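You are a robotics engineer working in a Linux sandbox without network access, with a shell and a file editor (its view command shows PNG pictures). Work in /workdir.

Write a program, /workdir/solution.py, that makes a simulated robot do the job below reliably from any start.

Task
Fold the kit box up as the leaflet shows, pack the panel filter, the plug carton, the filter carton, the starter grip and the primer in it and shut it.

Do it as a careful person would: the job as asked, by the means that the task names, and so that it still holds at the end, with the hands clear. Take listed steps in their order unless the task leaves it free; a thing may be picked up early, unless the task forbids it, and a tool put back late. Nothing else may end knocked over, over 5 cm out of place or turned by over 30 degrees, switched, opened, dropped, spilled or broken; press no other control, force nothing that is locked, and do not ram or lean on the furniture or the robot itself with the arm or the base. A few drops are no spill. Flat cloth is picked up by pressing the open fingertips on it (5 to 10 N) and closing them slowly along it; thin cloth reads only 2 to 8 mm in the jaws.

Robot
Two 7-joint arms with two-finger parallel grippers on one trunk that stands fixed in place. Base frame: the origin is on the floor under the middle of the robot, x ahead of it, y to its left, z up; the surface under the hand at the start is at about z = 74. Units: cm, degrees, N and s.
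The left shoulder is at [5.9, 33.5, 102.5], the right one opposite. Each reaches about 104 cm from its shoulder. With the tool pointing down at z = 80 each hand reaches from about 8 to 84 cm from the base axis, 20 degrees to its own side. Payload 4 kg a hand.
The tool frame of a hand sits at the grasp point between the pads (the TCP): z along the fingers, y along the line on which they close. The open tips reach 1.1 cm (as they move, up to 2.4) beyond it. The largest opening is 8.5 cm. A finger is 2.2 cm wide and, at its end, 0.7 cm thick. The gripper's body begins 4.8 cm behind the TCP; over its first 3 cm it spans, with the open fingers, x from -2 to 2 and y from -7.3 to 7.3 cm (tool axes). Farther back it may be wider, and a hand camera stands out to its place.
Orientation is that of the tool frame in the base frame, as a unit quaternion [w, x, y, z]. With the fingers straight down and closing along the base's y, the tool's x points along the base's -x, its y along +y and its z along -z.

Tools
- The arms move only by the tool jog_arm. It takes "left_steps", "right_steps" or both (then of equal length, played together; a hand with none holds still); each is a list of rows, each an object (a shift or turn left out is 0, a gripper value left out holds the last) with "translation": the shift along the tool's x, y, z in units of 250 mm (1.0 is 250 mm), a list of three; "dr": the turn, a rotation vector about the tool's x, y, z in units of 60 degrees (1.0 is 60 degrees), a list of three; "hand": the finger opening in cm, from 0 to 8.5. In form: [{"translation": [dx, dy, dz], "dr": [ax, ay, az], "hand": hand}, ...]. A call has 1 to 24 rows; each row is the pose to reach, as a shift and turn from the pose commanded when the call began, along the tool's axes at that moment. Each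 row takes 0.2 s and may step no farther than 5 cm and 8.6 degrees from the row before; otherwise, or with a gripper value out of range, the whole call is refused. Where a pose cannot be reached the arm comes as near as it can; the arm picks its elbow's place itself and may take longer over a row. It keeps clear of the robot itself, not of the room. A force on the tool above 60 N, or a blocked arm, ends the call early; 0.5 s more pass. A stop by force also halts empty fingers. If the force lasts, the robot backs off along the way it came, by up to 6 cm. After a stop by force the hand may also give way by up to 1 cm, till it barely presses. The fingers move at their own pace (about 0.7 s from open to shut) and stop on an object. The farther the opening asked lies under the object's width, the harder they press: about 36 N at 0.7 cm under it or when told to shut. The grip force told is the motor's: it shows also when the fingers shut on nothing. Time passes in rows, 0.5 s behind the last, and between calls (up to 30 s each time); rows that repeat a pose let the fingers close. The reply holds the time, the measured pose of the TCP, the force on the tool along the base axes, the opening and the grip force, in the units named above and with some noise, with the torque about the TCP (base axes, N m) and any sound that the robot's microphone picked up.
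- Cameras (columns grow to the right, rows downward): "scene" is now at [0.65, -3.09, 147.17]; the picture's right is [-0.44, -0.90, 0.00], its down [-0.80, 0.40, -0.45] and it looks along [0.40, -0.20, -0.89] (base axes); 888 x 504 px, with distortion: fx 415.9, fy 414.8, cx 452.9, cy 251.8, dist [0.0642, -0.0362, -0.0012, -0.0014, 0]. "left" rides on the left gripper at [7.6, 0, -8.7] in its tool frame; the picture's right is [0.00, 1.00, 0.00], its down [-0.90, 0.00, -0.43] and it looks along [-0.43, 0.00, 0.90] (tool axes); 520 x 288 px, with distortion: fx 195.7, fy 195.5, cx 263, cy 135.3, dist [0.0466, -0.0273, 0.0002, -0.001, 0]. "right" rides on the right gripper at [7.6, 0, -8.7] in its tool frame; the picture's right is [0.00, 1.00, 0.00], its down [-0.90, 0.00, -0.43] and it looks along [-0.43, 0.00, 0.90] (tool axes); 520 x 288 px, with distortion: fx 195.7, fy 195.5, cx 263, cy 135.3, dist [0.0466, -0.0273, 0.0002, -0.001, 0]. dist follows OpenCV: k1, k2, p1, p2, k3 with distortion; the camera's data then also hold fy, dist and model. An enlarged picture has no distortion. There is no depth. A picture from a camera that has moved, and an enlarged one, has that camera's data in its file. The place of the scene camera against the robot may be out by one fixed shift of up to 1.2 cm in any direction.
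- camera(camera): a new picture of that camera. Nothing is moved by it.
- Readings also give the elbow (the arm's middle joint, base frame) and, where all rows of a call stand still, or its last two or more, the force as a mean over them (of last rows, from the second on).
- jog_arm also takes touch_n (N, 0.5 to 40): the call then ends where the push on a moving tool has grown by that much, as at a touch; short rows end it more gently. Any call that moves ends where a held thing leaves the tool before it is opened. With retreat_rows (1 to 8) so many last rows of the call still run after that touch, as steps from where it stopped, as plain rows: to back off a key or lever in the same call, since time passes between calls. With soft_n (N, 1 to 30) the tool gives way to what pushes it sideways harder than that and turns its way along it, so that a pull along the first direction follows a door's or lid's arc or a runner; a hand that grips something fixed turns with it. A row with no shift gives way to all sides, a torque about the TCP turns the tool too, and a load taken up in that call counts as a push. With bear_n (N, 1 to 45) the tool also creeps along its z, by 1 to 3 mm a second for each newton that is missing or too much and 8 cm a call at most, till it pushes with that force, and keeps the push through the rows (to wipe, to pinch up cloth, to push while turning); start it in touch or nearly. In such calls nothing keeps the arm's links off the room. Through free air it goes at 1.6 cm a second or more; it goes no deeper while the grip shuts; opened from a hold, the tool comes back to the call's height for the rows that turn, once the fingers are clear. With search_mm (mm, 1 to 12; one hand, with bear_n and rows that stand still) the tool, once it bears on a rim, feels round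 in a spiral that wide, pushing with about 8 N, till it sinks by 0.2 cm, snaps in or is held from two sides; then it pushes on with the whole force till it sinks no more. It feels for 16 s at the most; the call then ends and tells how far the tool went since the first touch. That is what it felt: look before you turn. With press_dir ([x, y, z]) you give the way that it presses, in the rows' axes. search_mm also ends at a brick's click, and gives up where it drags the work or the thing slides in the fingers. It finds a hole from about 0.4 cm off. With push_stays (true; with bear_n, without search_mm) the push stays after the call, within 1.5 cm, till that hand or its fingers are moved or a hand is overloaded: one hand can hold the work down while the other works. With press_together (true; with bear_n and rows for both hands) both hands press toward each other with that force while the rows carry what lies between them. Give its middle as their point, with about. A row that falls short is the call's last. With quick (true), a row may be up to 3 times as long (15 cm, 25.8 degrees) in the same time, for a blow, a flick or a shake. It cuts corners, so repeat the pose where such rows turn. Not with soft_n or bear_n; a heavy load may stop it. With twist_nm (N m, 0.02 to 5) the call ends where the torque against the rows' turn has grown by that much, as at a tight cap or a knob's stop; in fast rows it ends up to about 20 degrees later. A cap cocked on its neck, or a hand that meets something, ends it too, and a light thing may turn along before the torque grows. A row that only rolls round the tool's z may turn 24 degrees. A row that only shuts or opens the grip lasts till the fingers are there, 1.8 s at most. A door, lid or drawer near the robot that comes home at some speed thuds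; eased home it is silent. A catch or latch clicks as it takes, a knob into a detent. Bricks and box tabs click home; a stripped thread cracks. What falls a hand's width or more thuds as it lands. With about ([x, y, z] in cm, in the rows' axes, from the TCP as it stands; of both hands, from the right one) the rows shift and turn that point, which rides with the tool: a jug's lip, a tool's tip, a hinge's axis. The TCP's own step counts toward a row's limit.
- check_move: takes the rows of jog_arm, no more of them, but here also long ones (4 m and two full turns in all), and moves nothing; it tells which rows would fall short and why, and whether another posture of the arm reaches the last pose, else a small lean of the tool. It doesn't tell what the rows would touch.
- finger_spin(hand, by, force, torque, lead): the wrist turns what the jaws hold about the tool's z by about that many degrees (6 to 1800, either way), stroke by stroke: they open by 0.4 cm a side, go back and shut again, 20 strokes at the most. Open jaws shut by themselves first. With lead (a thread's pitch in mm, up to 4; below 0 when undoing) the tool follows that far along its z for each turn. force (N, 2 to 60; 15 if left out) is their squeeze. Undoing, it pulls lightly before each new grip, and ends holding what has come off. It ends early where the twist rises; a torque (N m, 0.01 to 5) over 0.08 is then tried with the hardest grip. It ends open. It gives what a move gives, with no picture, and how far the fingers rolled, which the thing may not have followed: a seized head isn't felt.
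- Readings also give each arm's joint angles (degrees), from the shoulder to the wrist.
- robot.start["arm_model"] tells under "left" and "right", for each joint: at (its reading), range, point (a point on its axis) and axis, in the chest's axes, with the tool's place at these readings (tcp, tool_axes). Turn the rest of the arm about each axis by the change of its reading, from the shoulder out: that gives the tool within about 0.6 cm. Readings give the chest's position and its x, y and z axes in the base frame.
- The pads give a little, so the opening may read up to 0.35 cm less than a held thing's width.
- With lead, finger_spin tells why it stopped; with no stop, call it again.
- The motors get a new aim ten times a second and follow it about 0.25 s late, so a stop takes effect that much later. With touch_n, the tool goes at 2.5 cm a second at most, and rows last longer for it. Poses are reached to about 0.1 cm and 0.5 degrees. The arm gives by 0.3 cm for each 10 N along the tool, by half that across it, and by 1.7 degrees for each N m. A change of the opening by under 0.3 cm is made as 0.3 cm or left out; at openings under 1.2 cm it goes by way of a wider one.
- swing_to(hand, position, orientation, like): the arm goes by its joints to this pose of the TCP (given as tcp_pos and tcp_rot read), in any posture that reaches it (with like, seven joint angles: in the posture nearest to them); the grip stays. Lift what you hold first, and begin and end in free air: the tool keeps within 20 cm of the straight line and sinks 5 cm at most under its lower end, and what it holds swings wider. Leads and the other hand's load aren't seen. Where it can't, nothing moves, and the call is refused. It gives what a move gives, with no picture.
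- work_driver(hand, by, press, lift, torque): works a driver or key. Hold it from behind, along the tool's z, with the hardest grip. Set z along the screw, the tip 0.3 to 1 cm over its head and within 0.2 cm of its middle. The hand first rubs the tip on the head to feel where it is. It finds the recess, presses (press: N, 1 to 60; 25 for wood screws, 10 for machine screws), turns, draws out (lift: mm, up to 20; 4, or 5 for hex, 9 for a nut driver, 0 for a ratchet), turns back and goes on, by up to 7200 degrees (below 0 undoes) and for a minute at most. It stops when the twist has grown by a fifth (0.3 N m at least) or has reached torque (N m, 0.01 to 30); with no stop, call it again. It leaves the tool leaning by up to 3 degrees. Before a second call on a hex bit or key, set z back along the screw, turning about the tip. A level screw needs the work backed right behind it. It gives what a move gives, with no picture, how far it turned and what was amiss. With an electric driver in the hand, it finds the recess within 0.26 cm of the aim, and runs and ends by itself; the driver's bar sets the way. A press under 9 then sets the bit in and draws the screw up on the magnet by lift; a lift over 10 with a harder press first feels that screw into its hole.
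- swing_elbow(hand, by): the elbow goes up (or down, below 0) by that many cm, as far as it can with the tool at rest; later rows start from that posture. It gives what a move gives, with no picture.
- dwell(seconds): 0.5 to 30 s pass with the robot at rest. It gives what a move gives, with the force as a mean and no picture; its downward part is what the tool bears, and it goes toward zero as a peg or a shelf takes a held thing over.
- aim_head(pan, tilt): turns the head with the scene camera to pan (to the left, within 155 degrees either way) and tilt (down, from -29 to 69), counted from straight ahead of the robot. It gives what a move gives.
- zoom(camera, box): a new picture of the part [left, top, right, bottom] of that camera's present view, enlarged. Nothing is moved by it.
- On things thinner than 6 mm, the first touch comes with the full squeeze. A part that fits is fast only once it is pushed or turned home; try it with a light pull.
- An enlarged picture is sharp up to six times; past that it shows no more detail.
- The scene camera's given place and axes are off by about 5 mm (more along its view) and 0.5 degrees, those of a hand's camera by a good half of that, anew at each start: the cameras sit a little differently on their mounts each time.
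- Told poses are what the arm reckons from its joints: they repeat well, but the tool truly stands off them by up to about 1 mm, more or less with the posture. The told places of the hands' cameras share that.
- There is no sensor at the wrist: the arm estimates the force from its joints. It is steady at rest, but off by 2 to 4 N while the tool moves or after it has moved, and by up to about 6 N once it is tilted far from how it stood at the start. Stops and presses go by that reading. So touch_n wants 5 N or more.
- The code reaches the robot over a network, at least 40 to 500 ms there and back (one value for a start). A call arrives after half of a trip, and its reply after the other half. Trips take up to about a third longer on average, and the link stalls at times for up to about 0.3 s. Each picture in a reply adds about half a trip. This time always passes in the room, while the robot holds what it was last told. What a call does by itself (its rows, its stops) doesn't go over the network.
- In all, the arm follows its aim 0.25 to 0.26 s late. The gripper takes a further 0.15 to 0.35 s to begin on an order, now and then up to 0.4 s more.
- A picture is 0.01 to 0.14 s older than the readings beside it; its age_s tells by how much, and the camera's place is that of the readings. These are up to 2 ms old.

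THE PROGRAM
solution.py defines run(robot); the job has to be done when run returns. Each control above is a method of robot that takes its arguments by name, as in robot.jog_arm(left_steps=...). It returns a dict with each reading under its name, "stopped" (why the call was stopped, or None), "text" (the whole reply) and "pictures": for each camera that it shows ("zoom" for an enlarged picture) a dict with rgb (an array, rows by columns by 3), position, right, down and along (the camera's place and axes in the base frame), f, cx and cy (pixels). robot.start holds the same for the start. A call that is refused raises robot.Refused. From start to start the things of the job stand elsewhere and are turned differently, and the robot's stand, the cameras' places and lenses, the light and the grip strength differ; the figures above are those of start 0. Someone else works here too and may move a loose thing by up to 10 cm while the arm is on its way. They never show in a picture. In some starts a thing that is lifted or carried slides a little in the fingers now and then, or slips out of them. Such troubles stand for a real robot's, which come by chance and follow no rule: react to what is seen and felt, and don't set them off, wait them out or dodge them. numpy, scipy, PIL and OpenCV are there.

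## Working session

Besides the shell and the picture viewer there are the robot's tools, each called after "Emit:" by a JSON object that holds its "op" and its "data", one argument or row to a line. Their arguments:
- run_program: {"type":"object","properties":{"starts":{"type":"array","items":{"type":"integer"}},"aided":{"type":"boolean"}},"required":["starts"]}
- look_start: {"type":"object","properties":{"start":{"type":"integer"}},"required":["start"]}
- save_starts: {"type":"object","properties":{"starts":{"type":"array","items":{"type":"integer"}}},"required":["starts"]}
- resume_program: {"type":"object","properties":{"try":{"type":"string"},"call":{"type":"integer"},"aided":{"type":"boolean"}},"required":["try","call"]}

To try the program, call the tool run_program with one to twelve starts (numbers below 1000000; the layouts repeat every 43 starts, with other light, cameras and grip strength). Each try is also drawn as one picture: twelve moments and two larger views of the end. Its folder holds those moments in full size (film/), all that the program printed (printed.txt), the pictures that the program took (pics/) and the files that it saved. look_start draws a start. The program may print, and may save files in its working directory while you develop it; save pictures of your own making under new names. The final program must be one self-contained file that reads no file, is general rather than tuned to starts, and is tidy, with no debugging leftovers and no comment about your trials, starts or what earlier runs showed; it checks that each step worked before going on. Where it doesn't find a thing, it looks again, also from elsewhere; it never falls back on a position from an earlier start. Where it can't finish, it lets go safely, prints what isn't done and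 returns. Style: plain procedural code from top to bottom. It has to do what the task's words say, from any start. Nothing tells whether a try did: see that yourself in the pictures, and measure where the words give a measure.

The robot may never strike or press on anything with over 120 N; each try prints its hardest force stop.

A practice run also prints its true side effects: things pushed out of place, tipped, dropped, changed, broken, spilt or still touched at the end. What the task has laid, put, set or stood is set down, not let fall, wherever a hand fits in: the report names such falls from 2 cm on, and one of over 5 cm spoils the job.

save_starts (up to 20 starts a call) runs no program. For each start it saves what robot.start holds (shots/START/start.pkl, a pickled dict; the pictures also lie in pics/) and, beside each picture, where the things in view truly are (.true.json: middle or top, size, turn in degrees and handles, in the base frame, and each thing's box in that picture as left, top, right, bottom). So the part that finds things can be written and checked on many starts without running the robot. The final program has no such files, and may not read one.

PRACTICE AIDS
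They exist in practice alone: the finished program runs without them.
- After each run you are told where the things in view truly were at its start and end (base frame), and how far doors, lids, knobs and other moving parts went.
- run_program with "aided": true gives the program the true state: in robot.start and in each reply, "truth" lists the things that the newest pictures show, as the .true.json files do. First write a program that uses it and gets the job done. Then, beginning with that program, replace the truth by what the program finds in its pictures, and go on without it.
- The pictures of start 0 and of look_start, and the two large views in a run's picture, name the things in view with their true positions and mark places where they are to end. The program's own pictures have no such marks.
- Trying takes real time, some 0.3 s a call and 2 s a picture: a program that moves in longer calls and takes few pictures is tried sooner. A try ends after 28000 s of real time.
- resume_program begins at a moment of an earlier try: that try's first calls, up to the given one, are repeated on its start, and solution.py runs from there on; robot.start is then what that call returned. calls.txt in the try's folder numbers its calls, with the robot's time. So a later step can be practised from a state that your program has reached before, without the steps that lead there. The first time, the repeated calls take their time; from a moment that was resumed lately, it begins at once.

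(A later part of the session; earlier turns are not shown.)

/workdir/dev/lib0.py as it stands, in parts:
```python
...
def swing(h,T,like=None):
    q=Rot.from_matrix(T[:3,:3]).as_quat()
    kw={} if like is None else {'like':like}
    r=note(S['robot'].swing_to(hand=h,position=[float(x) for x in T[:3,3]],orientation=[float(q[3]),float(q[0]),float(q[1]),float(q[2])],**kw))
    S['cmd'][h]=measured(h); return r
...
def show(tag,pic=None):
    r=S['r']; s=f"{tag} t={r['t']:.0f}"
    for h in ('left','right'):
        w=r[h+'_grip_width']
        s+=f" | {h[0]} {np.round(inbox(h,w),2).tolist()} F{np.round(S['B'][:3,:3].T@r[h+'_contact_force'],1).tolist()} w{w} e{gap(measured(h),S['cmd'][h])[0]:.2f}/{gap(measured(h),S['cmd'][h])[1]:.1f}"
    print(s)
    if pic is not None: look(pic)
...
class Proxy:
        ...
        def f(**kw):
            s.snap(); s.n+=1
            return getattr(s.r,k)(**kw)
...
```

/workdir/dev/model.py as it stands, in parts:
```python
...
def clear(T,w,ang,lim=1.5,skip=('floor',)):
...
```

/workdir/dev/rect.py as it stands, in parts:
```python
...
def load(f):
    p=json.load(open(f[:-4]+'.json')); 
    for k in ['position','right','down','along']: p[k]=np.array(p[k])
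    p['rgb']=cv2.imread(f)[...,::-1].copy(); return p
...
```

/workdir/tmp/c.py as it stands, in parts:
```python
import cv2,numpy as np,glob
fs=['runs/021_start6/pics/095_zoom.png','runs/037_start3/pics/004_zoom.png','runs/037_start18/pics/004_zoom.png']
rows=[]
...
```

View /workdir/tmp/m1.png

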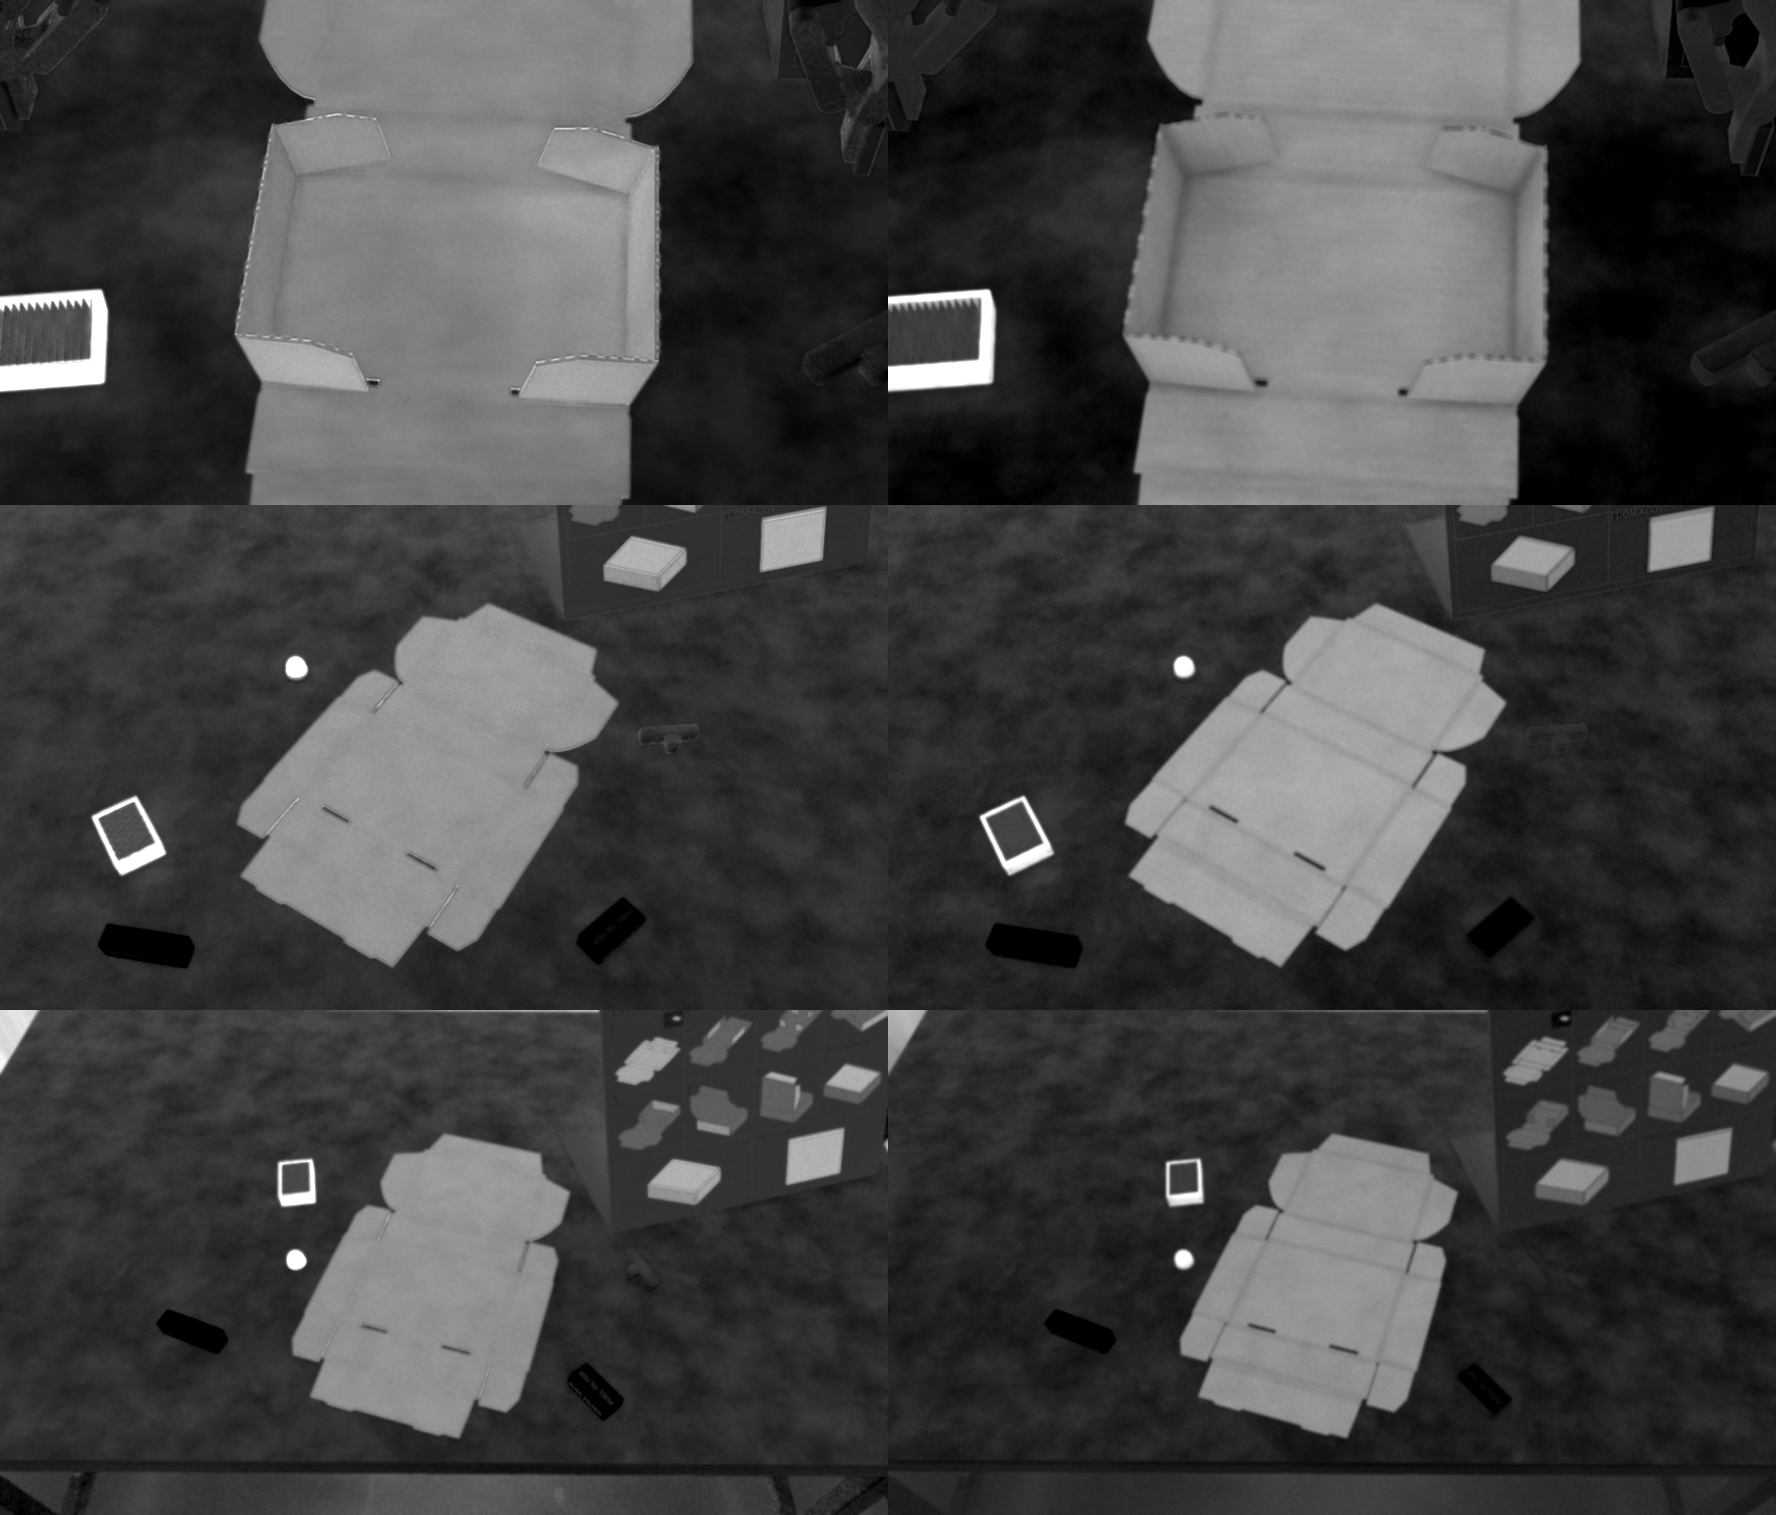

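```bash
cd /workdir
cat > dev/f1_head.py <<'E'
"""Fold the kit box, pack the five parts in it and shut it.

Lengths are in cm, angles in degrees and forces in N. The box frame has its origin on the table
under the middle of the box's floor, X to the right, Y towards the lid and Z up.
"""
import cv2
import numpy as np
from scipy.ndimage import map_coordinates
from scipy.optimize import least_squares
from scipy.spatial.transform import Rotation

TABLE = 74.0
CARD = 0.3
SIDE = {'left': -1, 'right': 1}
OTHER = {'left': 'right', 'right': 'left'}


def mirrored(half):
    return half + [(-x, y) for x, y in half[::-1]]


# Panel: (parent, a point on its crease, the crease's direction, its outline in the flat blank).
PANELS = {
    'floor': (None, (0, 0), (1, 0), mirrored([(9.65, -7.17), (9.65, 7.15)])),
    'front wall': ('floor', (0, -7.17), (-1, 0), mirrored([(9.75, -7.17), (9.75, -12.09)])),
    'wall top': ('front wall', (0, -12.09), (-1, 0), mirrored([(9.35, -12.09), (9.35, -12.73)])),
    'inner wall': ('wall top', (0, -12.73), (-1, 0), mirrored(
        [(3.5, -17.45), (3.7, -17.8), (6.8, -17.8), (7.0, -17.45), (9.05, -17.45), (9.35, -12.73)])),
    'back wall': ('floor', (0, 7.15), (1, 0), mirrored([(9.62, 7.15), (9.62, 12.05)])),
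    'lid': ('back wall', (0, 12.05), (1, 0), mirrored([(9.18, 12.05), (9.18, 25.31)])),
    'flap': ('lid', (0, 25.31), (1, 0), mirrored([(8.65, 25.31), (7.55, 29.45)])),
}
RIGHT_PANELS = {
    'side': ('floor', (9.65, 0), (0, -1), [(9.65, -6.82), (14.55, -6.82), (14.55, 6.82), (9.65, 6.82)]),
    'front ear': ('side', (0, -6.82), (-1, 0),
                  [(9.95, -6.82), (14.35, -6.82), (14.35, -10.75), (13.35, -12.75), (9.95, -12.75)]),
    'back ear': ('side', (0, 6.82), (1, 0),
                 [(9.95, 6.82), (14.35, 6.82), (14.35, 10.45), (13.35, 12.45), (9.95, 12.45)]),
    'wing': ('lid', (9.18, 0), (0, -1), [(9.18, 12.65), (10.2, 12.8), (11.3, 13.7), (12.4, 15.2),
                                         (13.25, 17.1), (13.25, 23.1), (9.18, 24.6)]),
}
PANELS.update({
    f'{hand} {name}': (f'{hand} side' if parent == 'side' else parent, (s * px, py), (ax, s * ay),
                       [(s * x, y) for x, y in outline])
    for hand, s in SIDE.items()
    for name, (parent, (px, py), (ax, ay), outline) in RIGHT_PANELS.items()})

# What is known so far: the robot's last readings, the commanded poses, the cameras' mount errors,
# the table's colour in each camera, the box's pose and folds, and the places of the other things.
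known = {}


# ---------------------------------------------------------------- geometry

def unit(v):
    v = np.asarray(v, float)
    return v / np.linalg.norm(v, axis=-1, keepdims=True)


def cos(a):
    return np.cos(np.radians(a))


def sin(a):
    return np.sin(np.radians(a))


def rot(axis, angle):
    return Rotation.from_rotvec(unit(axis) * angle, degrees=True).as_matrix()


def frame(position, axes=np.eye(3)):
    pose = np.eye(4)
    pose[:3, :3], pose[:3, 3] = axes, position
    return pose


def carry(pose, points):
    return np.asarray(points, float) @ pose[:3, :3].T + pose[:3, 3]


def on_table(place):
    """The frame of a place (x, y, yaw) on the table."""
    return frame([place[0], place[1], TABLE], rot([0, 0, 1], place[2]))


def crease(name, angle):
    _, point, direction, _ = PANELS[name]
    point, turn = np.array([*point, CARD / 2]), rot([*direction, 0], angle)
    return frame(point - turn @ point, turn)


def panel_frames(place, folds):
    """Where each panel of the flat blank goes with these folds."""
    frames = {None: on_table(place)}
    for name, (parent, *_) in PANELS.items():
        frames[name] = frames[parent] @ crease(name, folds[name]) if folds.get(name) else frames[parent]
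    return frames


def around(outline, step):
    """Points along a closed outline, and the outline's direction at each."""
    corners = np.array(outline, float)
    points, directions = [], []
    for a, b in zip(corners, np.roll(corners, -1, 0)):
        count = max(1, round(np.linalg.norm(b - a) / step))
        points += [a + (b - a) * (i + 0.5) / count for i in range(count)]
        directions += [unit(b - a)] * count
    return np.array(points), np.array(directions)


def at_height(points, z):
    return np.column_stack([points, np.full(len(points), z)])


RIMS = {name: around(panel[3], 0.6) for name, panel in PANELS.items()}
E
cat > dev/f2_vis.py <<'E'


# ---------------------------------------------------------------- pictures

def remounted(picture, error):
    """The picture with its camera's place corrected by a mount error (shift, turn; own axes)."""
    axes = picture['told axes']
    return {**picture, 'eye': picture['position'] + axes @ error[:3],
            'axes': axes @ Rotation.from_rotvec(error[3:6], degrees=True).as_matrix()}


def prepared(picture, camera):
    """Add the camera's corrected place, the colours against the table's and what the arms hide."""
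    picture = {**picture, 'camera': camera, 'position': np.array(picture['position'], float),
               'told axes': unit([picture['right'], picture['down'], picture['along']]).T}
    picture = remounted(picture, known['mounts'][camera])
    logs = np.log(cv2.GaussianBlur(picture['rgb'].astype(np.float32), (0, 0), 0.7) + 4)
    picture['hidden'] = hidden_by_arms(picture)
    if camera not in known['greys']:
        bench = [(32, -45, TABLE), (85, -45, TABLE), (85, 45, TABLE), (32, 45, TABLE)]
        free = painted(picture, [carry(np.eye(4), at_height(around(np.array(bench)[:, :2], 2)[0], TABLE))])
        seen = logs[(free > 0) & ~picture['hidden']]
        warm = seen[:, 0] - seen[:, 2]
        known['greys'][camera] = np.median(seen[warm < np.percentile(warm, 15) + 0.2], 0)
    logs = logs - known['greys'][camera]
    picture['warmth'] = logs[..., 0] - logs[..., 2]
    picture['green'] = logs[..., 1] - (logs[..., 0] + logs[..., 2]) / 2
    picture['light'] = logs.mean(-1)
    picture['card'] = np.clip((picture['warmth'] - 0.08) / 0.24, 0, 1) * (picture['warmth'] < 0.8)
    return picture


def project(picture, points):
    local = (np.asarray(points, float) - picture['eye']) @ picture['axes']
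    depth = np.maximum(local[..., 2], 0.5)
    x, y = local[..., 0] / depth, local[..., 1] / depth
    if picture.get('dist') is not None:
        k1, k2, p1, p2, k3 = picture['dist']
        r2 = np.minimum(x * x + y * y, 2.6)
        gain = 1 + k1 * r2 + k2 * r2 ** 2 + k3 * r2 ** 3
        x, y = (x * gain + 2 * p1 * x * y + p2 * (r2 + 2 * x * x),
                y * gain + 2 * p2 * x * y + p1 * (r2 + 2 * y * y))
    return np.stack([picture['cx'] + picture['f'] * x, picture['cy'] + picture.get('fy', picture['f']) * y], -1)


def sample(layer, pixels, outside=0.0):
    return map_coordinates(np.asarray(layer, np.float32), [pixels[..., 1], pixels[..., 0]], order=1, cval=outside)


def painted(picture, polygons):
    """A mask of these polygons in space as the picture would show them."""
    mask = np.zeros(picture['rgb'].shape[:2], np.uint8)
    for polygon in polygons:
        cv2.fillPoly(mask, [np.round(np.clip(project(picture, polygon), -4e3, 4e3) * 8).astype(np.int32)], 1, shift=3)
    return mask


def hidden_by_arms(picture):
    """A mask of the arms, each taken as a chain of balls."""
    mask = np.zeros(picture['rgb'].shape[:2], np.uint8)
    for hand, s in SIDE.items():
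        tool, elbow = measured(hand), np.array(known['reading'][hand + '_elbow'])
        spread = known['reading'][hand + '_grip_width'] / 2 + 0.6
        limbs = [(carry(tool, [0, q * spread, reach(2 * spread - 1.2) - 0.8]), carry(tool, [0, q * spread, -2]), 1.6)
                 for q in (-1, 1)]
        limbs += [(carry(tool, [0, q * spread, -3]), carry(tool, [0, q * 5, -6.5]), 2.2) for q in (-1, 1)]
        if picture['camera'] != hand:
            wrist = carry(tool, [0, 0, -31])
            limbs += [(carry(tool, [0, 0, -9]), wrist, 5.5), (carry(tool, [8, 0, -10]), carry(tool, [4, 0, -15]), 4),
                      (wrist, elbow, 7.5), (elbow, np.array([5.9, -33.5 * s, 102.5]), 8)]
        for a, b, radius in limbs:
            centres = np.linspace(a, b, 14)
            depths = (centres - picture['eye']) @ picture['axes'][:, 2]
            for pixel, depth in zip(project(picture, centres), depths):
                if depth > radius:
                    cv2.circle(mask, tuple(int(v) for v in pixel), int(radius * picture['f'] / depth), 1, -1)
    return mask > 0


def top_view(picture, layer, xs, ys, z):
    """A layer of the picture laid out on the level plane z; rows run along x, columns along y."""
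    grid = np.stack(np.broadcast_arrays(xs[:, None], ys[None, :], z), -1)
    return sample(layer, project(picture, grid))


# ---------------------------------------------------------------- finding the box

def box_faces(place, folds):
    frames = panel_frames(place, folds)
    faces = []
    for name, panel in PANELS.items():
        low, high = (carry(frames[name], at_height(panel[3], z)) for z in (0, CARD))
        faces += [low, high] + [[low[i - 1], low[i], high[i], high[i - 1]] for i in range(len(low))]
    return faces


def card_votes(picture):
    return np.where(picture['hidden'], 0, 2 * picture['card'] - 1).astype(np.float32)


def search_box(picture, folds, yaws):
    """The place at which the box's shadow figure covers the most card and the least else."""
    step, half = 0.4, 90
    xs, ys = np.arange(-6, 116, step), np.arange(-76, 76, step)
    votes = top_view(picture, card_votes(picture), xs, ys, TABLE)
    around_here = known.get('box', (50, 0))
    best = (-np.inf, None)
    for yaw in yaws:
        figure = np.zeros((2 * half + 1, 2 * half + 1), np.uint8)
        for face in box_faces([*around_here[:2], yaw], folds):
            rays = np.array(face) - picture['eye']
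            spots = picture['eye'] + rays * (TABLE - picture['eye'][2]) / rays[:, 2:]
            cv2.fillPoly(figure, [np.round((spots[:, :2] - around_here[:2]) / step + half)[:, ::-1].astype(np.int32)], 1)
        fringe = cv2.dilate(figure, np.ones((9, 9), np.uint8))
        scores = cv2.matchTemplate(votes, 2 * figure.astype(np.float32) - fringe, cv2.TM_CCORR)
        i, j = np.unravel_index(scores.argmax(), scores.shape)
        if scores[i, j] > best[0]:
            best = (scores[i, j], np.array([xs[i + half], ys[j + half], yaw]))
    return best[1]


def edge_marks(picture, place, folds, span):
    """Pair the box's outer edges with the card's edges in the picture, up to span cm away.

    Gives the panels, the points on them, the pixels found, the edges' normals, and the share of
    the edges in view that was found.
    """
    frames = panel_frames(place, folds)
    figure = cv2.morphologyEx(painted(picture, box_faces(place, folds)), cv2.MORPH_CLOSE, np.ones((3, 3)))
    names, points, pixels, normals = [], [], [], []
    for name, (rim, directions) in RIMS.items():
        low, high = (project(picture, carry(frames[name], at_height(rim, z))) for z in (0, CARD))
        ahead = project(picture, carry(frames[name], at_height(rim + 0.1 * directions, 0))) - low
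        for turn in (1, -1):
            normal = turn * unit(ahead[:, ::-1] * [1, -1] + 1e-9)
            upper = ((high - low) * normal).sum(1) > 0
            names += [name] * len(rim)
            points.append(at_height(rim, upper * CARD))
            pixels.append(np.where(upper[:, None], high, low))
            normals.append(normal)
    names, points, pixels, normals = np.array(names), np.vstack(points), np.vstack(pixels), np.vstack(normals)
    scale = picture['f'] / np.linalg.norm(frames[None][:3, 3] - picture['eye'])
    steps = np.arange(-round(2 * span * scale) - 6, round(2 * span * scale) + 7) / 2
    lines = pixels[:, None] + steps[:, None] * normals[:, None]
    model = sample(figure, lines)
    outer = (model[:, steps >= 1.5].max(1) < 0.5) & (model[:, steps <= -1.5].min(1) > 0.5)
    outer &= sample(picture['hidden'], lines, 1).max(1) == 0
    card = sample(picture['card'], lines)
    offsets = (card.sum(1) - len(steps) / 2) / 2
    mismatch = np.abs(card - (steps < offsets[:, None])).sum(1) / 2
    found = outer & (card[:, :3].min(1) > 0.7) & (card[:, -3:].max(1) < 0.3) & (mismatch < 1.5 + 0.1 * span * scale)
    pixels = pixels + offsets[:, None] * normals
    return names[found], points[found], pixels[found], normals[found], found.sum() / max(outer.sum(), 1)


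def edge_errors(picture, place, folds, marks):
    names, points, pixels, normals, _ = marks
    frames = panel_frames(place, folds)
    spots = np.zeros_like(points)
    for name in set(names):
        spots[names == name] = carry(frames[name], points[names == name])
    return ((project(picture, spots) - pixels) * normals).sum(1)
E
cat > dev/off.py <<'E'
# offline helpers: load saved pictures as the program would see them
import json,glob,pickle,sys,time
for _f in sorted(glob.glob('/workdir/dev/f[0-9]_*.py')): exec(open(_f).read())
def loadpic(f):
    p=json.load(open(f[:-4]+'.json')); p['rgb']=cv2.imread(f)[...,::-1].copy(); return p
def overlay(pic,place,folds,marks=None,out=None,k=1):
    im=pic['rgb'][...,::-1].copy(); im[pic['hidden']]=im[pic['hidden']]//2+np.array([60,0,0],np.uint8)
    im=cv2.resize(im,None,fx=k,fy=k,interpolation=cv2.INTER_CUBIC)
    fr=panel_frames(place,folds)
    for n,p in PANELS.items():
        P=at_height(np.array(p[3]),CARD); P=np.vstack([np.linspace(a,b,8) for a,b in zip(P,np.roll(P,-1,0))])
        cv2.polylines(im,[np.round(((project(pic,carry(fr[n],P))+.5)*k-.5)*8).astype(np.int32)],True,(0,0,255),1,cv2.LINE_AA,3)
    if marks is not None:
        for q in marks[2]: cv2.circle(im,tuple(int(v) for v in (q+.5)*k),1,(0,255,0),-1)
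    if out: cv2.imwrite(out,im)
    return im
E
cat > tmp/t1.py <<'E'
exec(open('/workdir/dev/off.py').read())
def reach(w): return 2.4-5.715*(1-np.sqrt(1-((w/2-0.5)/5.715)**2))
def measured(h): return known['tool'][h]
def fake(p,cam):
    known['tool']={h:frame([35,-53*s,100],np.diag([-1,1,-1.])) for h,s in SIDE.items()}
    known['reading']={h+k:v for h,s in SIDE.items() for k,v in (('_elbow',[10,-60*s,130]),('_grip_width',8.5))}
    if cam!='scene':
        A=np.array([p['right'],p['down'],p['along']]).T; C=np.array([[0,1,0],[-.903,0,-.43],[-.43,0,.903]]).T; R=A@C.T
        known['tool'][cam]=frame(np.array(p['position'])-R@[7.6,0,-8.7],R)
    return prepared(p,cam)
def calibrate(pictures,place):
    cameras=list(known['mounts'])
    doubts=np.array([[0.8]*3+[0.5]*3+[1]]+[[0.3]*3+[0.3]*3+[1]]*2)
    values=np.r_[place,np.zeros(doubts.size)]
    def mounted(values): 
        errors=values[3:].reshape(doubts.shape)
        return [(remounted(p,errors[cameras.index(p['camera'])]),errors[cameras.index(p['camera'])][6]) for p in pictures]
    for span in (2,1,0.5,0.4):
        marks=[edge_marks(p,values[:3],{},span) for p,_ in mounted(values)]
        def errors(v): return np.concatenate([edge_errors(p,v[:3],{},m)+b for (p,b),m in zip(mounted(v),marks)]+[v[3:]/doubts.ravel()*W])
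        r=least_squares(errors,values,loss='soft_l1',f_scale=1.0); values=r.x
    return values,marks,mounted(values),r
W=1.0
res={}
for s in (3,4,12,18):
    d=f'runs/037_start{s}/'; known.clear(); known.update(mounts={c:np.zeros(6) for c in ('scene','left','right')},greys={})
    log=pickle.load(open(d+'log.pkl','rb')); B=log['B']; tr=[B[0,3],B[1,3],np.degrees(np.arctan2(B[1,0],B[0,0]))]
    sc=fake(loadpic(d+'pics/003_scene.png'),'scene'); t=time.process_time()
    pl=search_box(sc,{},np.arange(-150,-29,4)); t1=time.process_time()-t
    pics=[fake(loadpic(d+'pics/004_zoom.png'),'scene')]+[fake(loadpic(f),'left' if 'left' in f else 'right') for f in sorted(glob.glob(d+'pics/01*t.png'))]
    v,marks,mp,r=calibrate(pics,pl)
    print(s,'true',np.round(tr,2),'coarse',pl.round(1),'fit',v[:3].round(2),'t',round(t1,1),round(time.process_time()-t,1),[(len(m[0]),round(m[4],2)) for m in marks],'rms',np.sqrt(np.mean(r.fun**2)).round(2)); print(v[3:].reshape(3,7).round(2))
    for (p,b),m in zip(mp,marks):
        e=(edge_errors(p,v[:3],{},m)+b)/(p['f']/np.linalg.norm(on_table(v)[:3,3]-p['eye']))
        for n,q,x in zip(m[0],m[1],e): res.setdefault((n.replace('left ','').replace('right ',''),round(abs(q[0]),1),round(q[1],1)),[]).append(x)
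    if s==3: cv2.imwrite('tmp/m1.png',np.vstack([overlay(mp[0][0],v[:3],{},marks[0],k=2)[:,:1560],np.hstack([overlay(mp[i][0],v[:3],{},marks[i],k=1.5) for i in (1,4)])]))
print([(k,round(float(np.mean(x)),2)) for k,x in sorted(res.items()) if abs(np.mean(x))>0.05 and len(x)>4])
E
python tmp/t1.py
```

```text
3 true [  53.9    1.5 -122. ] coarse [  53.6    2.4 -122. ] fit [  53.91    1.5  -121.97] t 0.1 1.2 [(243, np.float64(1.0)), (170, np.float64(1.0)), (168, np.float64(0.99)), (149, np.float64(1.0)), (150, np.float64(1.0))] rms 0.35
[[ 0.87 -0.56  0.56 -0.02  0.    0.07  0.26]
 [ 0.09 -0.19  0.32 -0.22  0.03  0.18 -0.54]
 [ 0.2  -0.2  -0.13 -0.38  0.19 -0.01 -0.35]]Traceback (most recent call last):
  File "/workdir/tmp/t1.py", line 28, in <module>
    sc=fake(loadpic(d+'pics/003_scene.png'),'scene'); t=time.process_time()
            ~~~~~~~^^^^^^^^^^^^^^^^^^^^^^^^
  File "<string>", line 5, in loadpic
FileNotFoundError: [Errno 2] No such file or directory: 'runs/037_start4/pics/003_scene.json'
```

```bash
cd /workdir; sed -i "s|loadpic(d+'pics/003_scene.png')|loadpic(sorted(glob.glob(d+'pics/*scene.png'))[-1])|; s|loadpic(d+'pics/004_zoom.png')|loadpic(sorted(glob.glob(d+'pics/*zoom.png'))[0])|; s|round(m\[4\],2)|round(float(m[4]),2)|; s|res.setdefault((n.replace|res.setdefault((str(n).replace|; s|round(abs(q\[0\]),1),round(q\[1\],1)|round(float(abs(q[0])),1),round(float(q[1]),1)|" tmp/t1.py; python tmp/t1.py
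```

```text
3 true [  53.9    1.5 -122. ] coarse [  53.6    2.4 -122. ] fit [  53.91    1.5  -121.97] t 0.1 1.2 [(243, 1.0), (170, 1.0), (168, 0.99), (149, 1.0), (150, 1.0)] rms 0.35
[[ 0.87 -0.56  0.56 -0.02  0.    0.07  0.26]
 [ 0.09 -0.19  0.32 -0.22  0.03  0.18 -0.54]
 [ 0.2  -0.2  -0.13 -0.38  0.19 -0.01 -0.35]]
4 true [  42.8   16.9 -103. ] coarse [  41.2   18.  -102. ] fit [  42.79   17.04 -103.11] t 0.1 1.4 [(246, 1.0), (172, 1.0), (167, 1.0), (135, 0.99), (132, 0.99)] rms 0.38
[[ 0.74 -0.74  0.93  0.38 -0.02 -0.58  0.02]
 [ 0.27  0.01 -0.14  0.23  0.11 -0.64 -0.26]
 [ 0.35  0.35 -0.71 -0.03  0.26 -0.5  -0.03]]
12 true [ 45.2   2.3 -83. ] coarse [ 46.8   1.2 -82. ] fit [ 45.26   2.27 -83.44] t 0.2 1.3 [(245, 1.0), (169, 1.0), (169, 0.99), (148, 1.0), (150, 1.0)] rms 0.35
[[-1.04  0.39  0.22 -0.44  0.06  0.43 -0.03]
 [-0.03  0.25  0.14 -0.03  0.09  0.07  0.02]
 [ 0.16 -0.07 -0.4   0.19  0.16  0.16 -0.04]]
18 true [  55.4    5.  -106. ] coarse [  54.8    5.2 -106. ] fit [  55.33    5.06 -106.21] t 0.2 1.2 [(243, 1.0), (168, 1.0), (168, 1.0), (148, 0.99), (149, 1.0)] rms 0.36
[[-0.27 -0.99 -0.23 -0.19  0.13 -0.37  0.08]
 [-0.29 -0.    0.69  0.08  0.07  0.13 -0.3 ]
 [ 0.04  0.22  0.43  0.03 -0.28 -0.36 -0.18]]
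[(('flap', 7.2, 29.4), 0.07), (('flap', 7.6, 29.2), 0.07), (('flap', 8.3, 26.8), -0.06), (('flap', 8.4, 26.2), -0.07), (('flap', 8.6, 25.6), -0.11), (('front wall', 9.4, -12.1), -0.22), (('inner wall', 3.6, -17.6), 0.08), (('inner wall', 4.0, -17.8), 0.08), (('inner wall', 4.6, -17.8), 0.05), (('inner wall', 6.5, -17.8), 0.05), (('inner wall', 8.7, -17.4), 0.07), (('lid', 8.9, 25.3), -0.09), (('lid', 9.2, 25.0), -0.18), (('side', 14.6, -6.5), 0.06), (('wing', 9.5, 24.5), -0.12), (('wing', 10.1, 24.3), -0.06), (('wing', 10.6, 24.1), -0.05), (('wing', 11.5, 13.9), 0.05), (('wing', 12.2, 14.9), 0.05), (('wing', 13.2, 17.4), -0.08), (('wing', 13.2, 18.0), -0.08), (('wing', 13.2, 18.6), -0.09), (('wing', 13.2, 19.2), -0.09), (('wing', 13.2, 19.8), -0.09), (('wing', 13.2, 20.4), -0.06), (('wing', 13.2, 21.0), -0.06), (('wing', 13.2, 21.6), -0.06), (('wing', 13.2, 22.2), -0.06)]
```

View /workdir/tmp/m1.png

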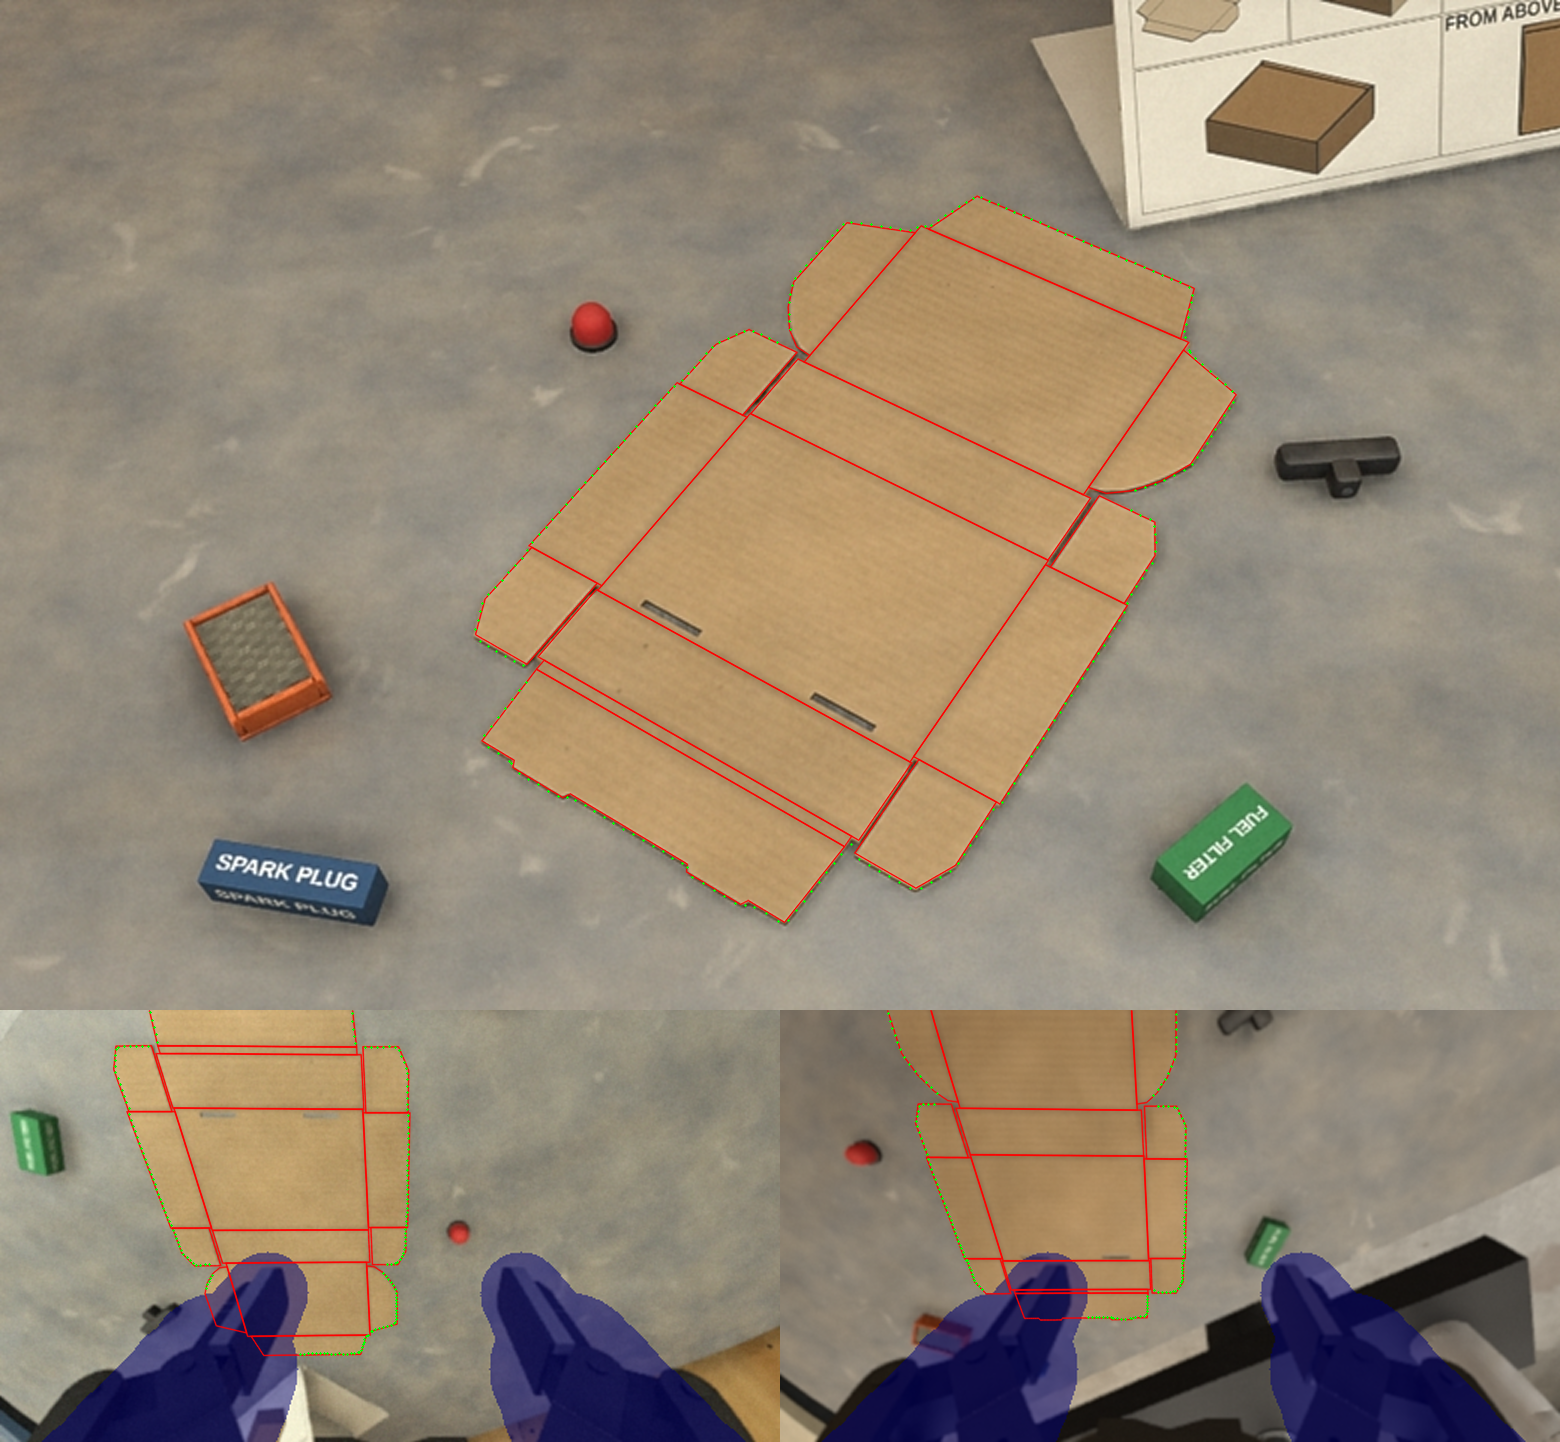

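```bash
cd /workdir; cat > tmp/c.py <<'E'
import cv2,numpy as np,glob,pickle
rows=[]
for s in (3,4,12,18):
    fs=sorted(glob.glob(f'runs/037_start{s}/pics/*zoom.png'))[1:]
    rows.append(np.hstack([cv2.imread(f)[102:402,274:614] for f in fs]))
    T=pickle.load(open(f'runs/037_start{s}/log.pkl','rb'))['truth']
    for n in ('starter grip','primer'): print(T[n])
cv2.imwrite('tmp/m1.png',np.vstack(rows))
E
python tmp/c.py
```

```text
{'name': 'starter grip', 'centre': [60.6, -26.9, 74.9], 'size': [6.8, 3.2, 1.8], 'yaw': -85.0, 'tilt': 0, 'foot_top_z': [74.0, 75.8]}
{'name': 'primer', 'centre': [71.3, 15.4, 75.1], 'size': [2.8, 2.8, 2.2], 'yaw': -112.0, 'tilt': 0, 'foot_top_z': [74.0, 76.1]}
{'name': 'starter grip', 'centre': [47.7, -16.7, 74.9], 'size': [6.8, 3.2, 1.8], 'yaw': -161.0, 'tilt': 0, 'foot_top_z': [74.0, 75.8]}
{'name': 'primer', 'centre': [76.7, 19.6, 75.1], 'size': [2.8, 2.8, 2.2], 'yaw': 24.0, 'tilt': 0, 'foot_top_z': [74.0, 76.1]}
{'name': 'starter grip', 'centre': [69.1, -19.1, 74.9], 'size': [6.8, 3.2, 1.8], 'yaw': 153.0, 'tilt': 0, 'foot_top_z': [74.0, 75.8]}
{'name': 'primer', 'centre': [29.1, 26.6, 75.1], 'size': [2.8, 2.8, 2.2], 'yaw': 40.0, 'tilt': 0, 'foot_top_z': [74.0, 76.1]}
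{'name': 'starter grip', 'centre': [59.3, -21.7, 74.9], 'size': [6.8, 3.2, 1.8], 'yaw': -157.0, 'tilt': 0, 'foot_top_z': [74.0, 75.8]}
{'name': 'primer', 'centre': [60.8, 22.9, 75.1], 'size': [2.8, 2.8, 2.2], 'yaw': 135.0, 'tilt': 0, 'foot_top_z': [74.0, 76.1]}
```

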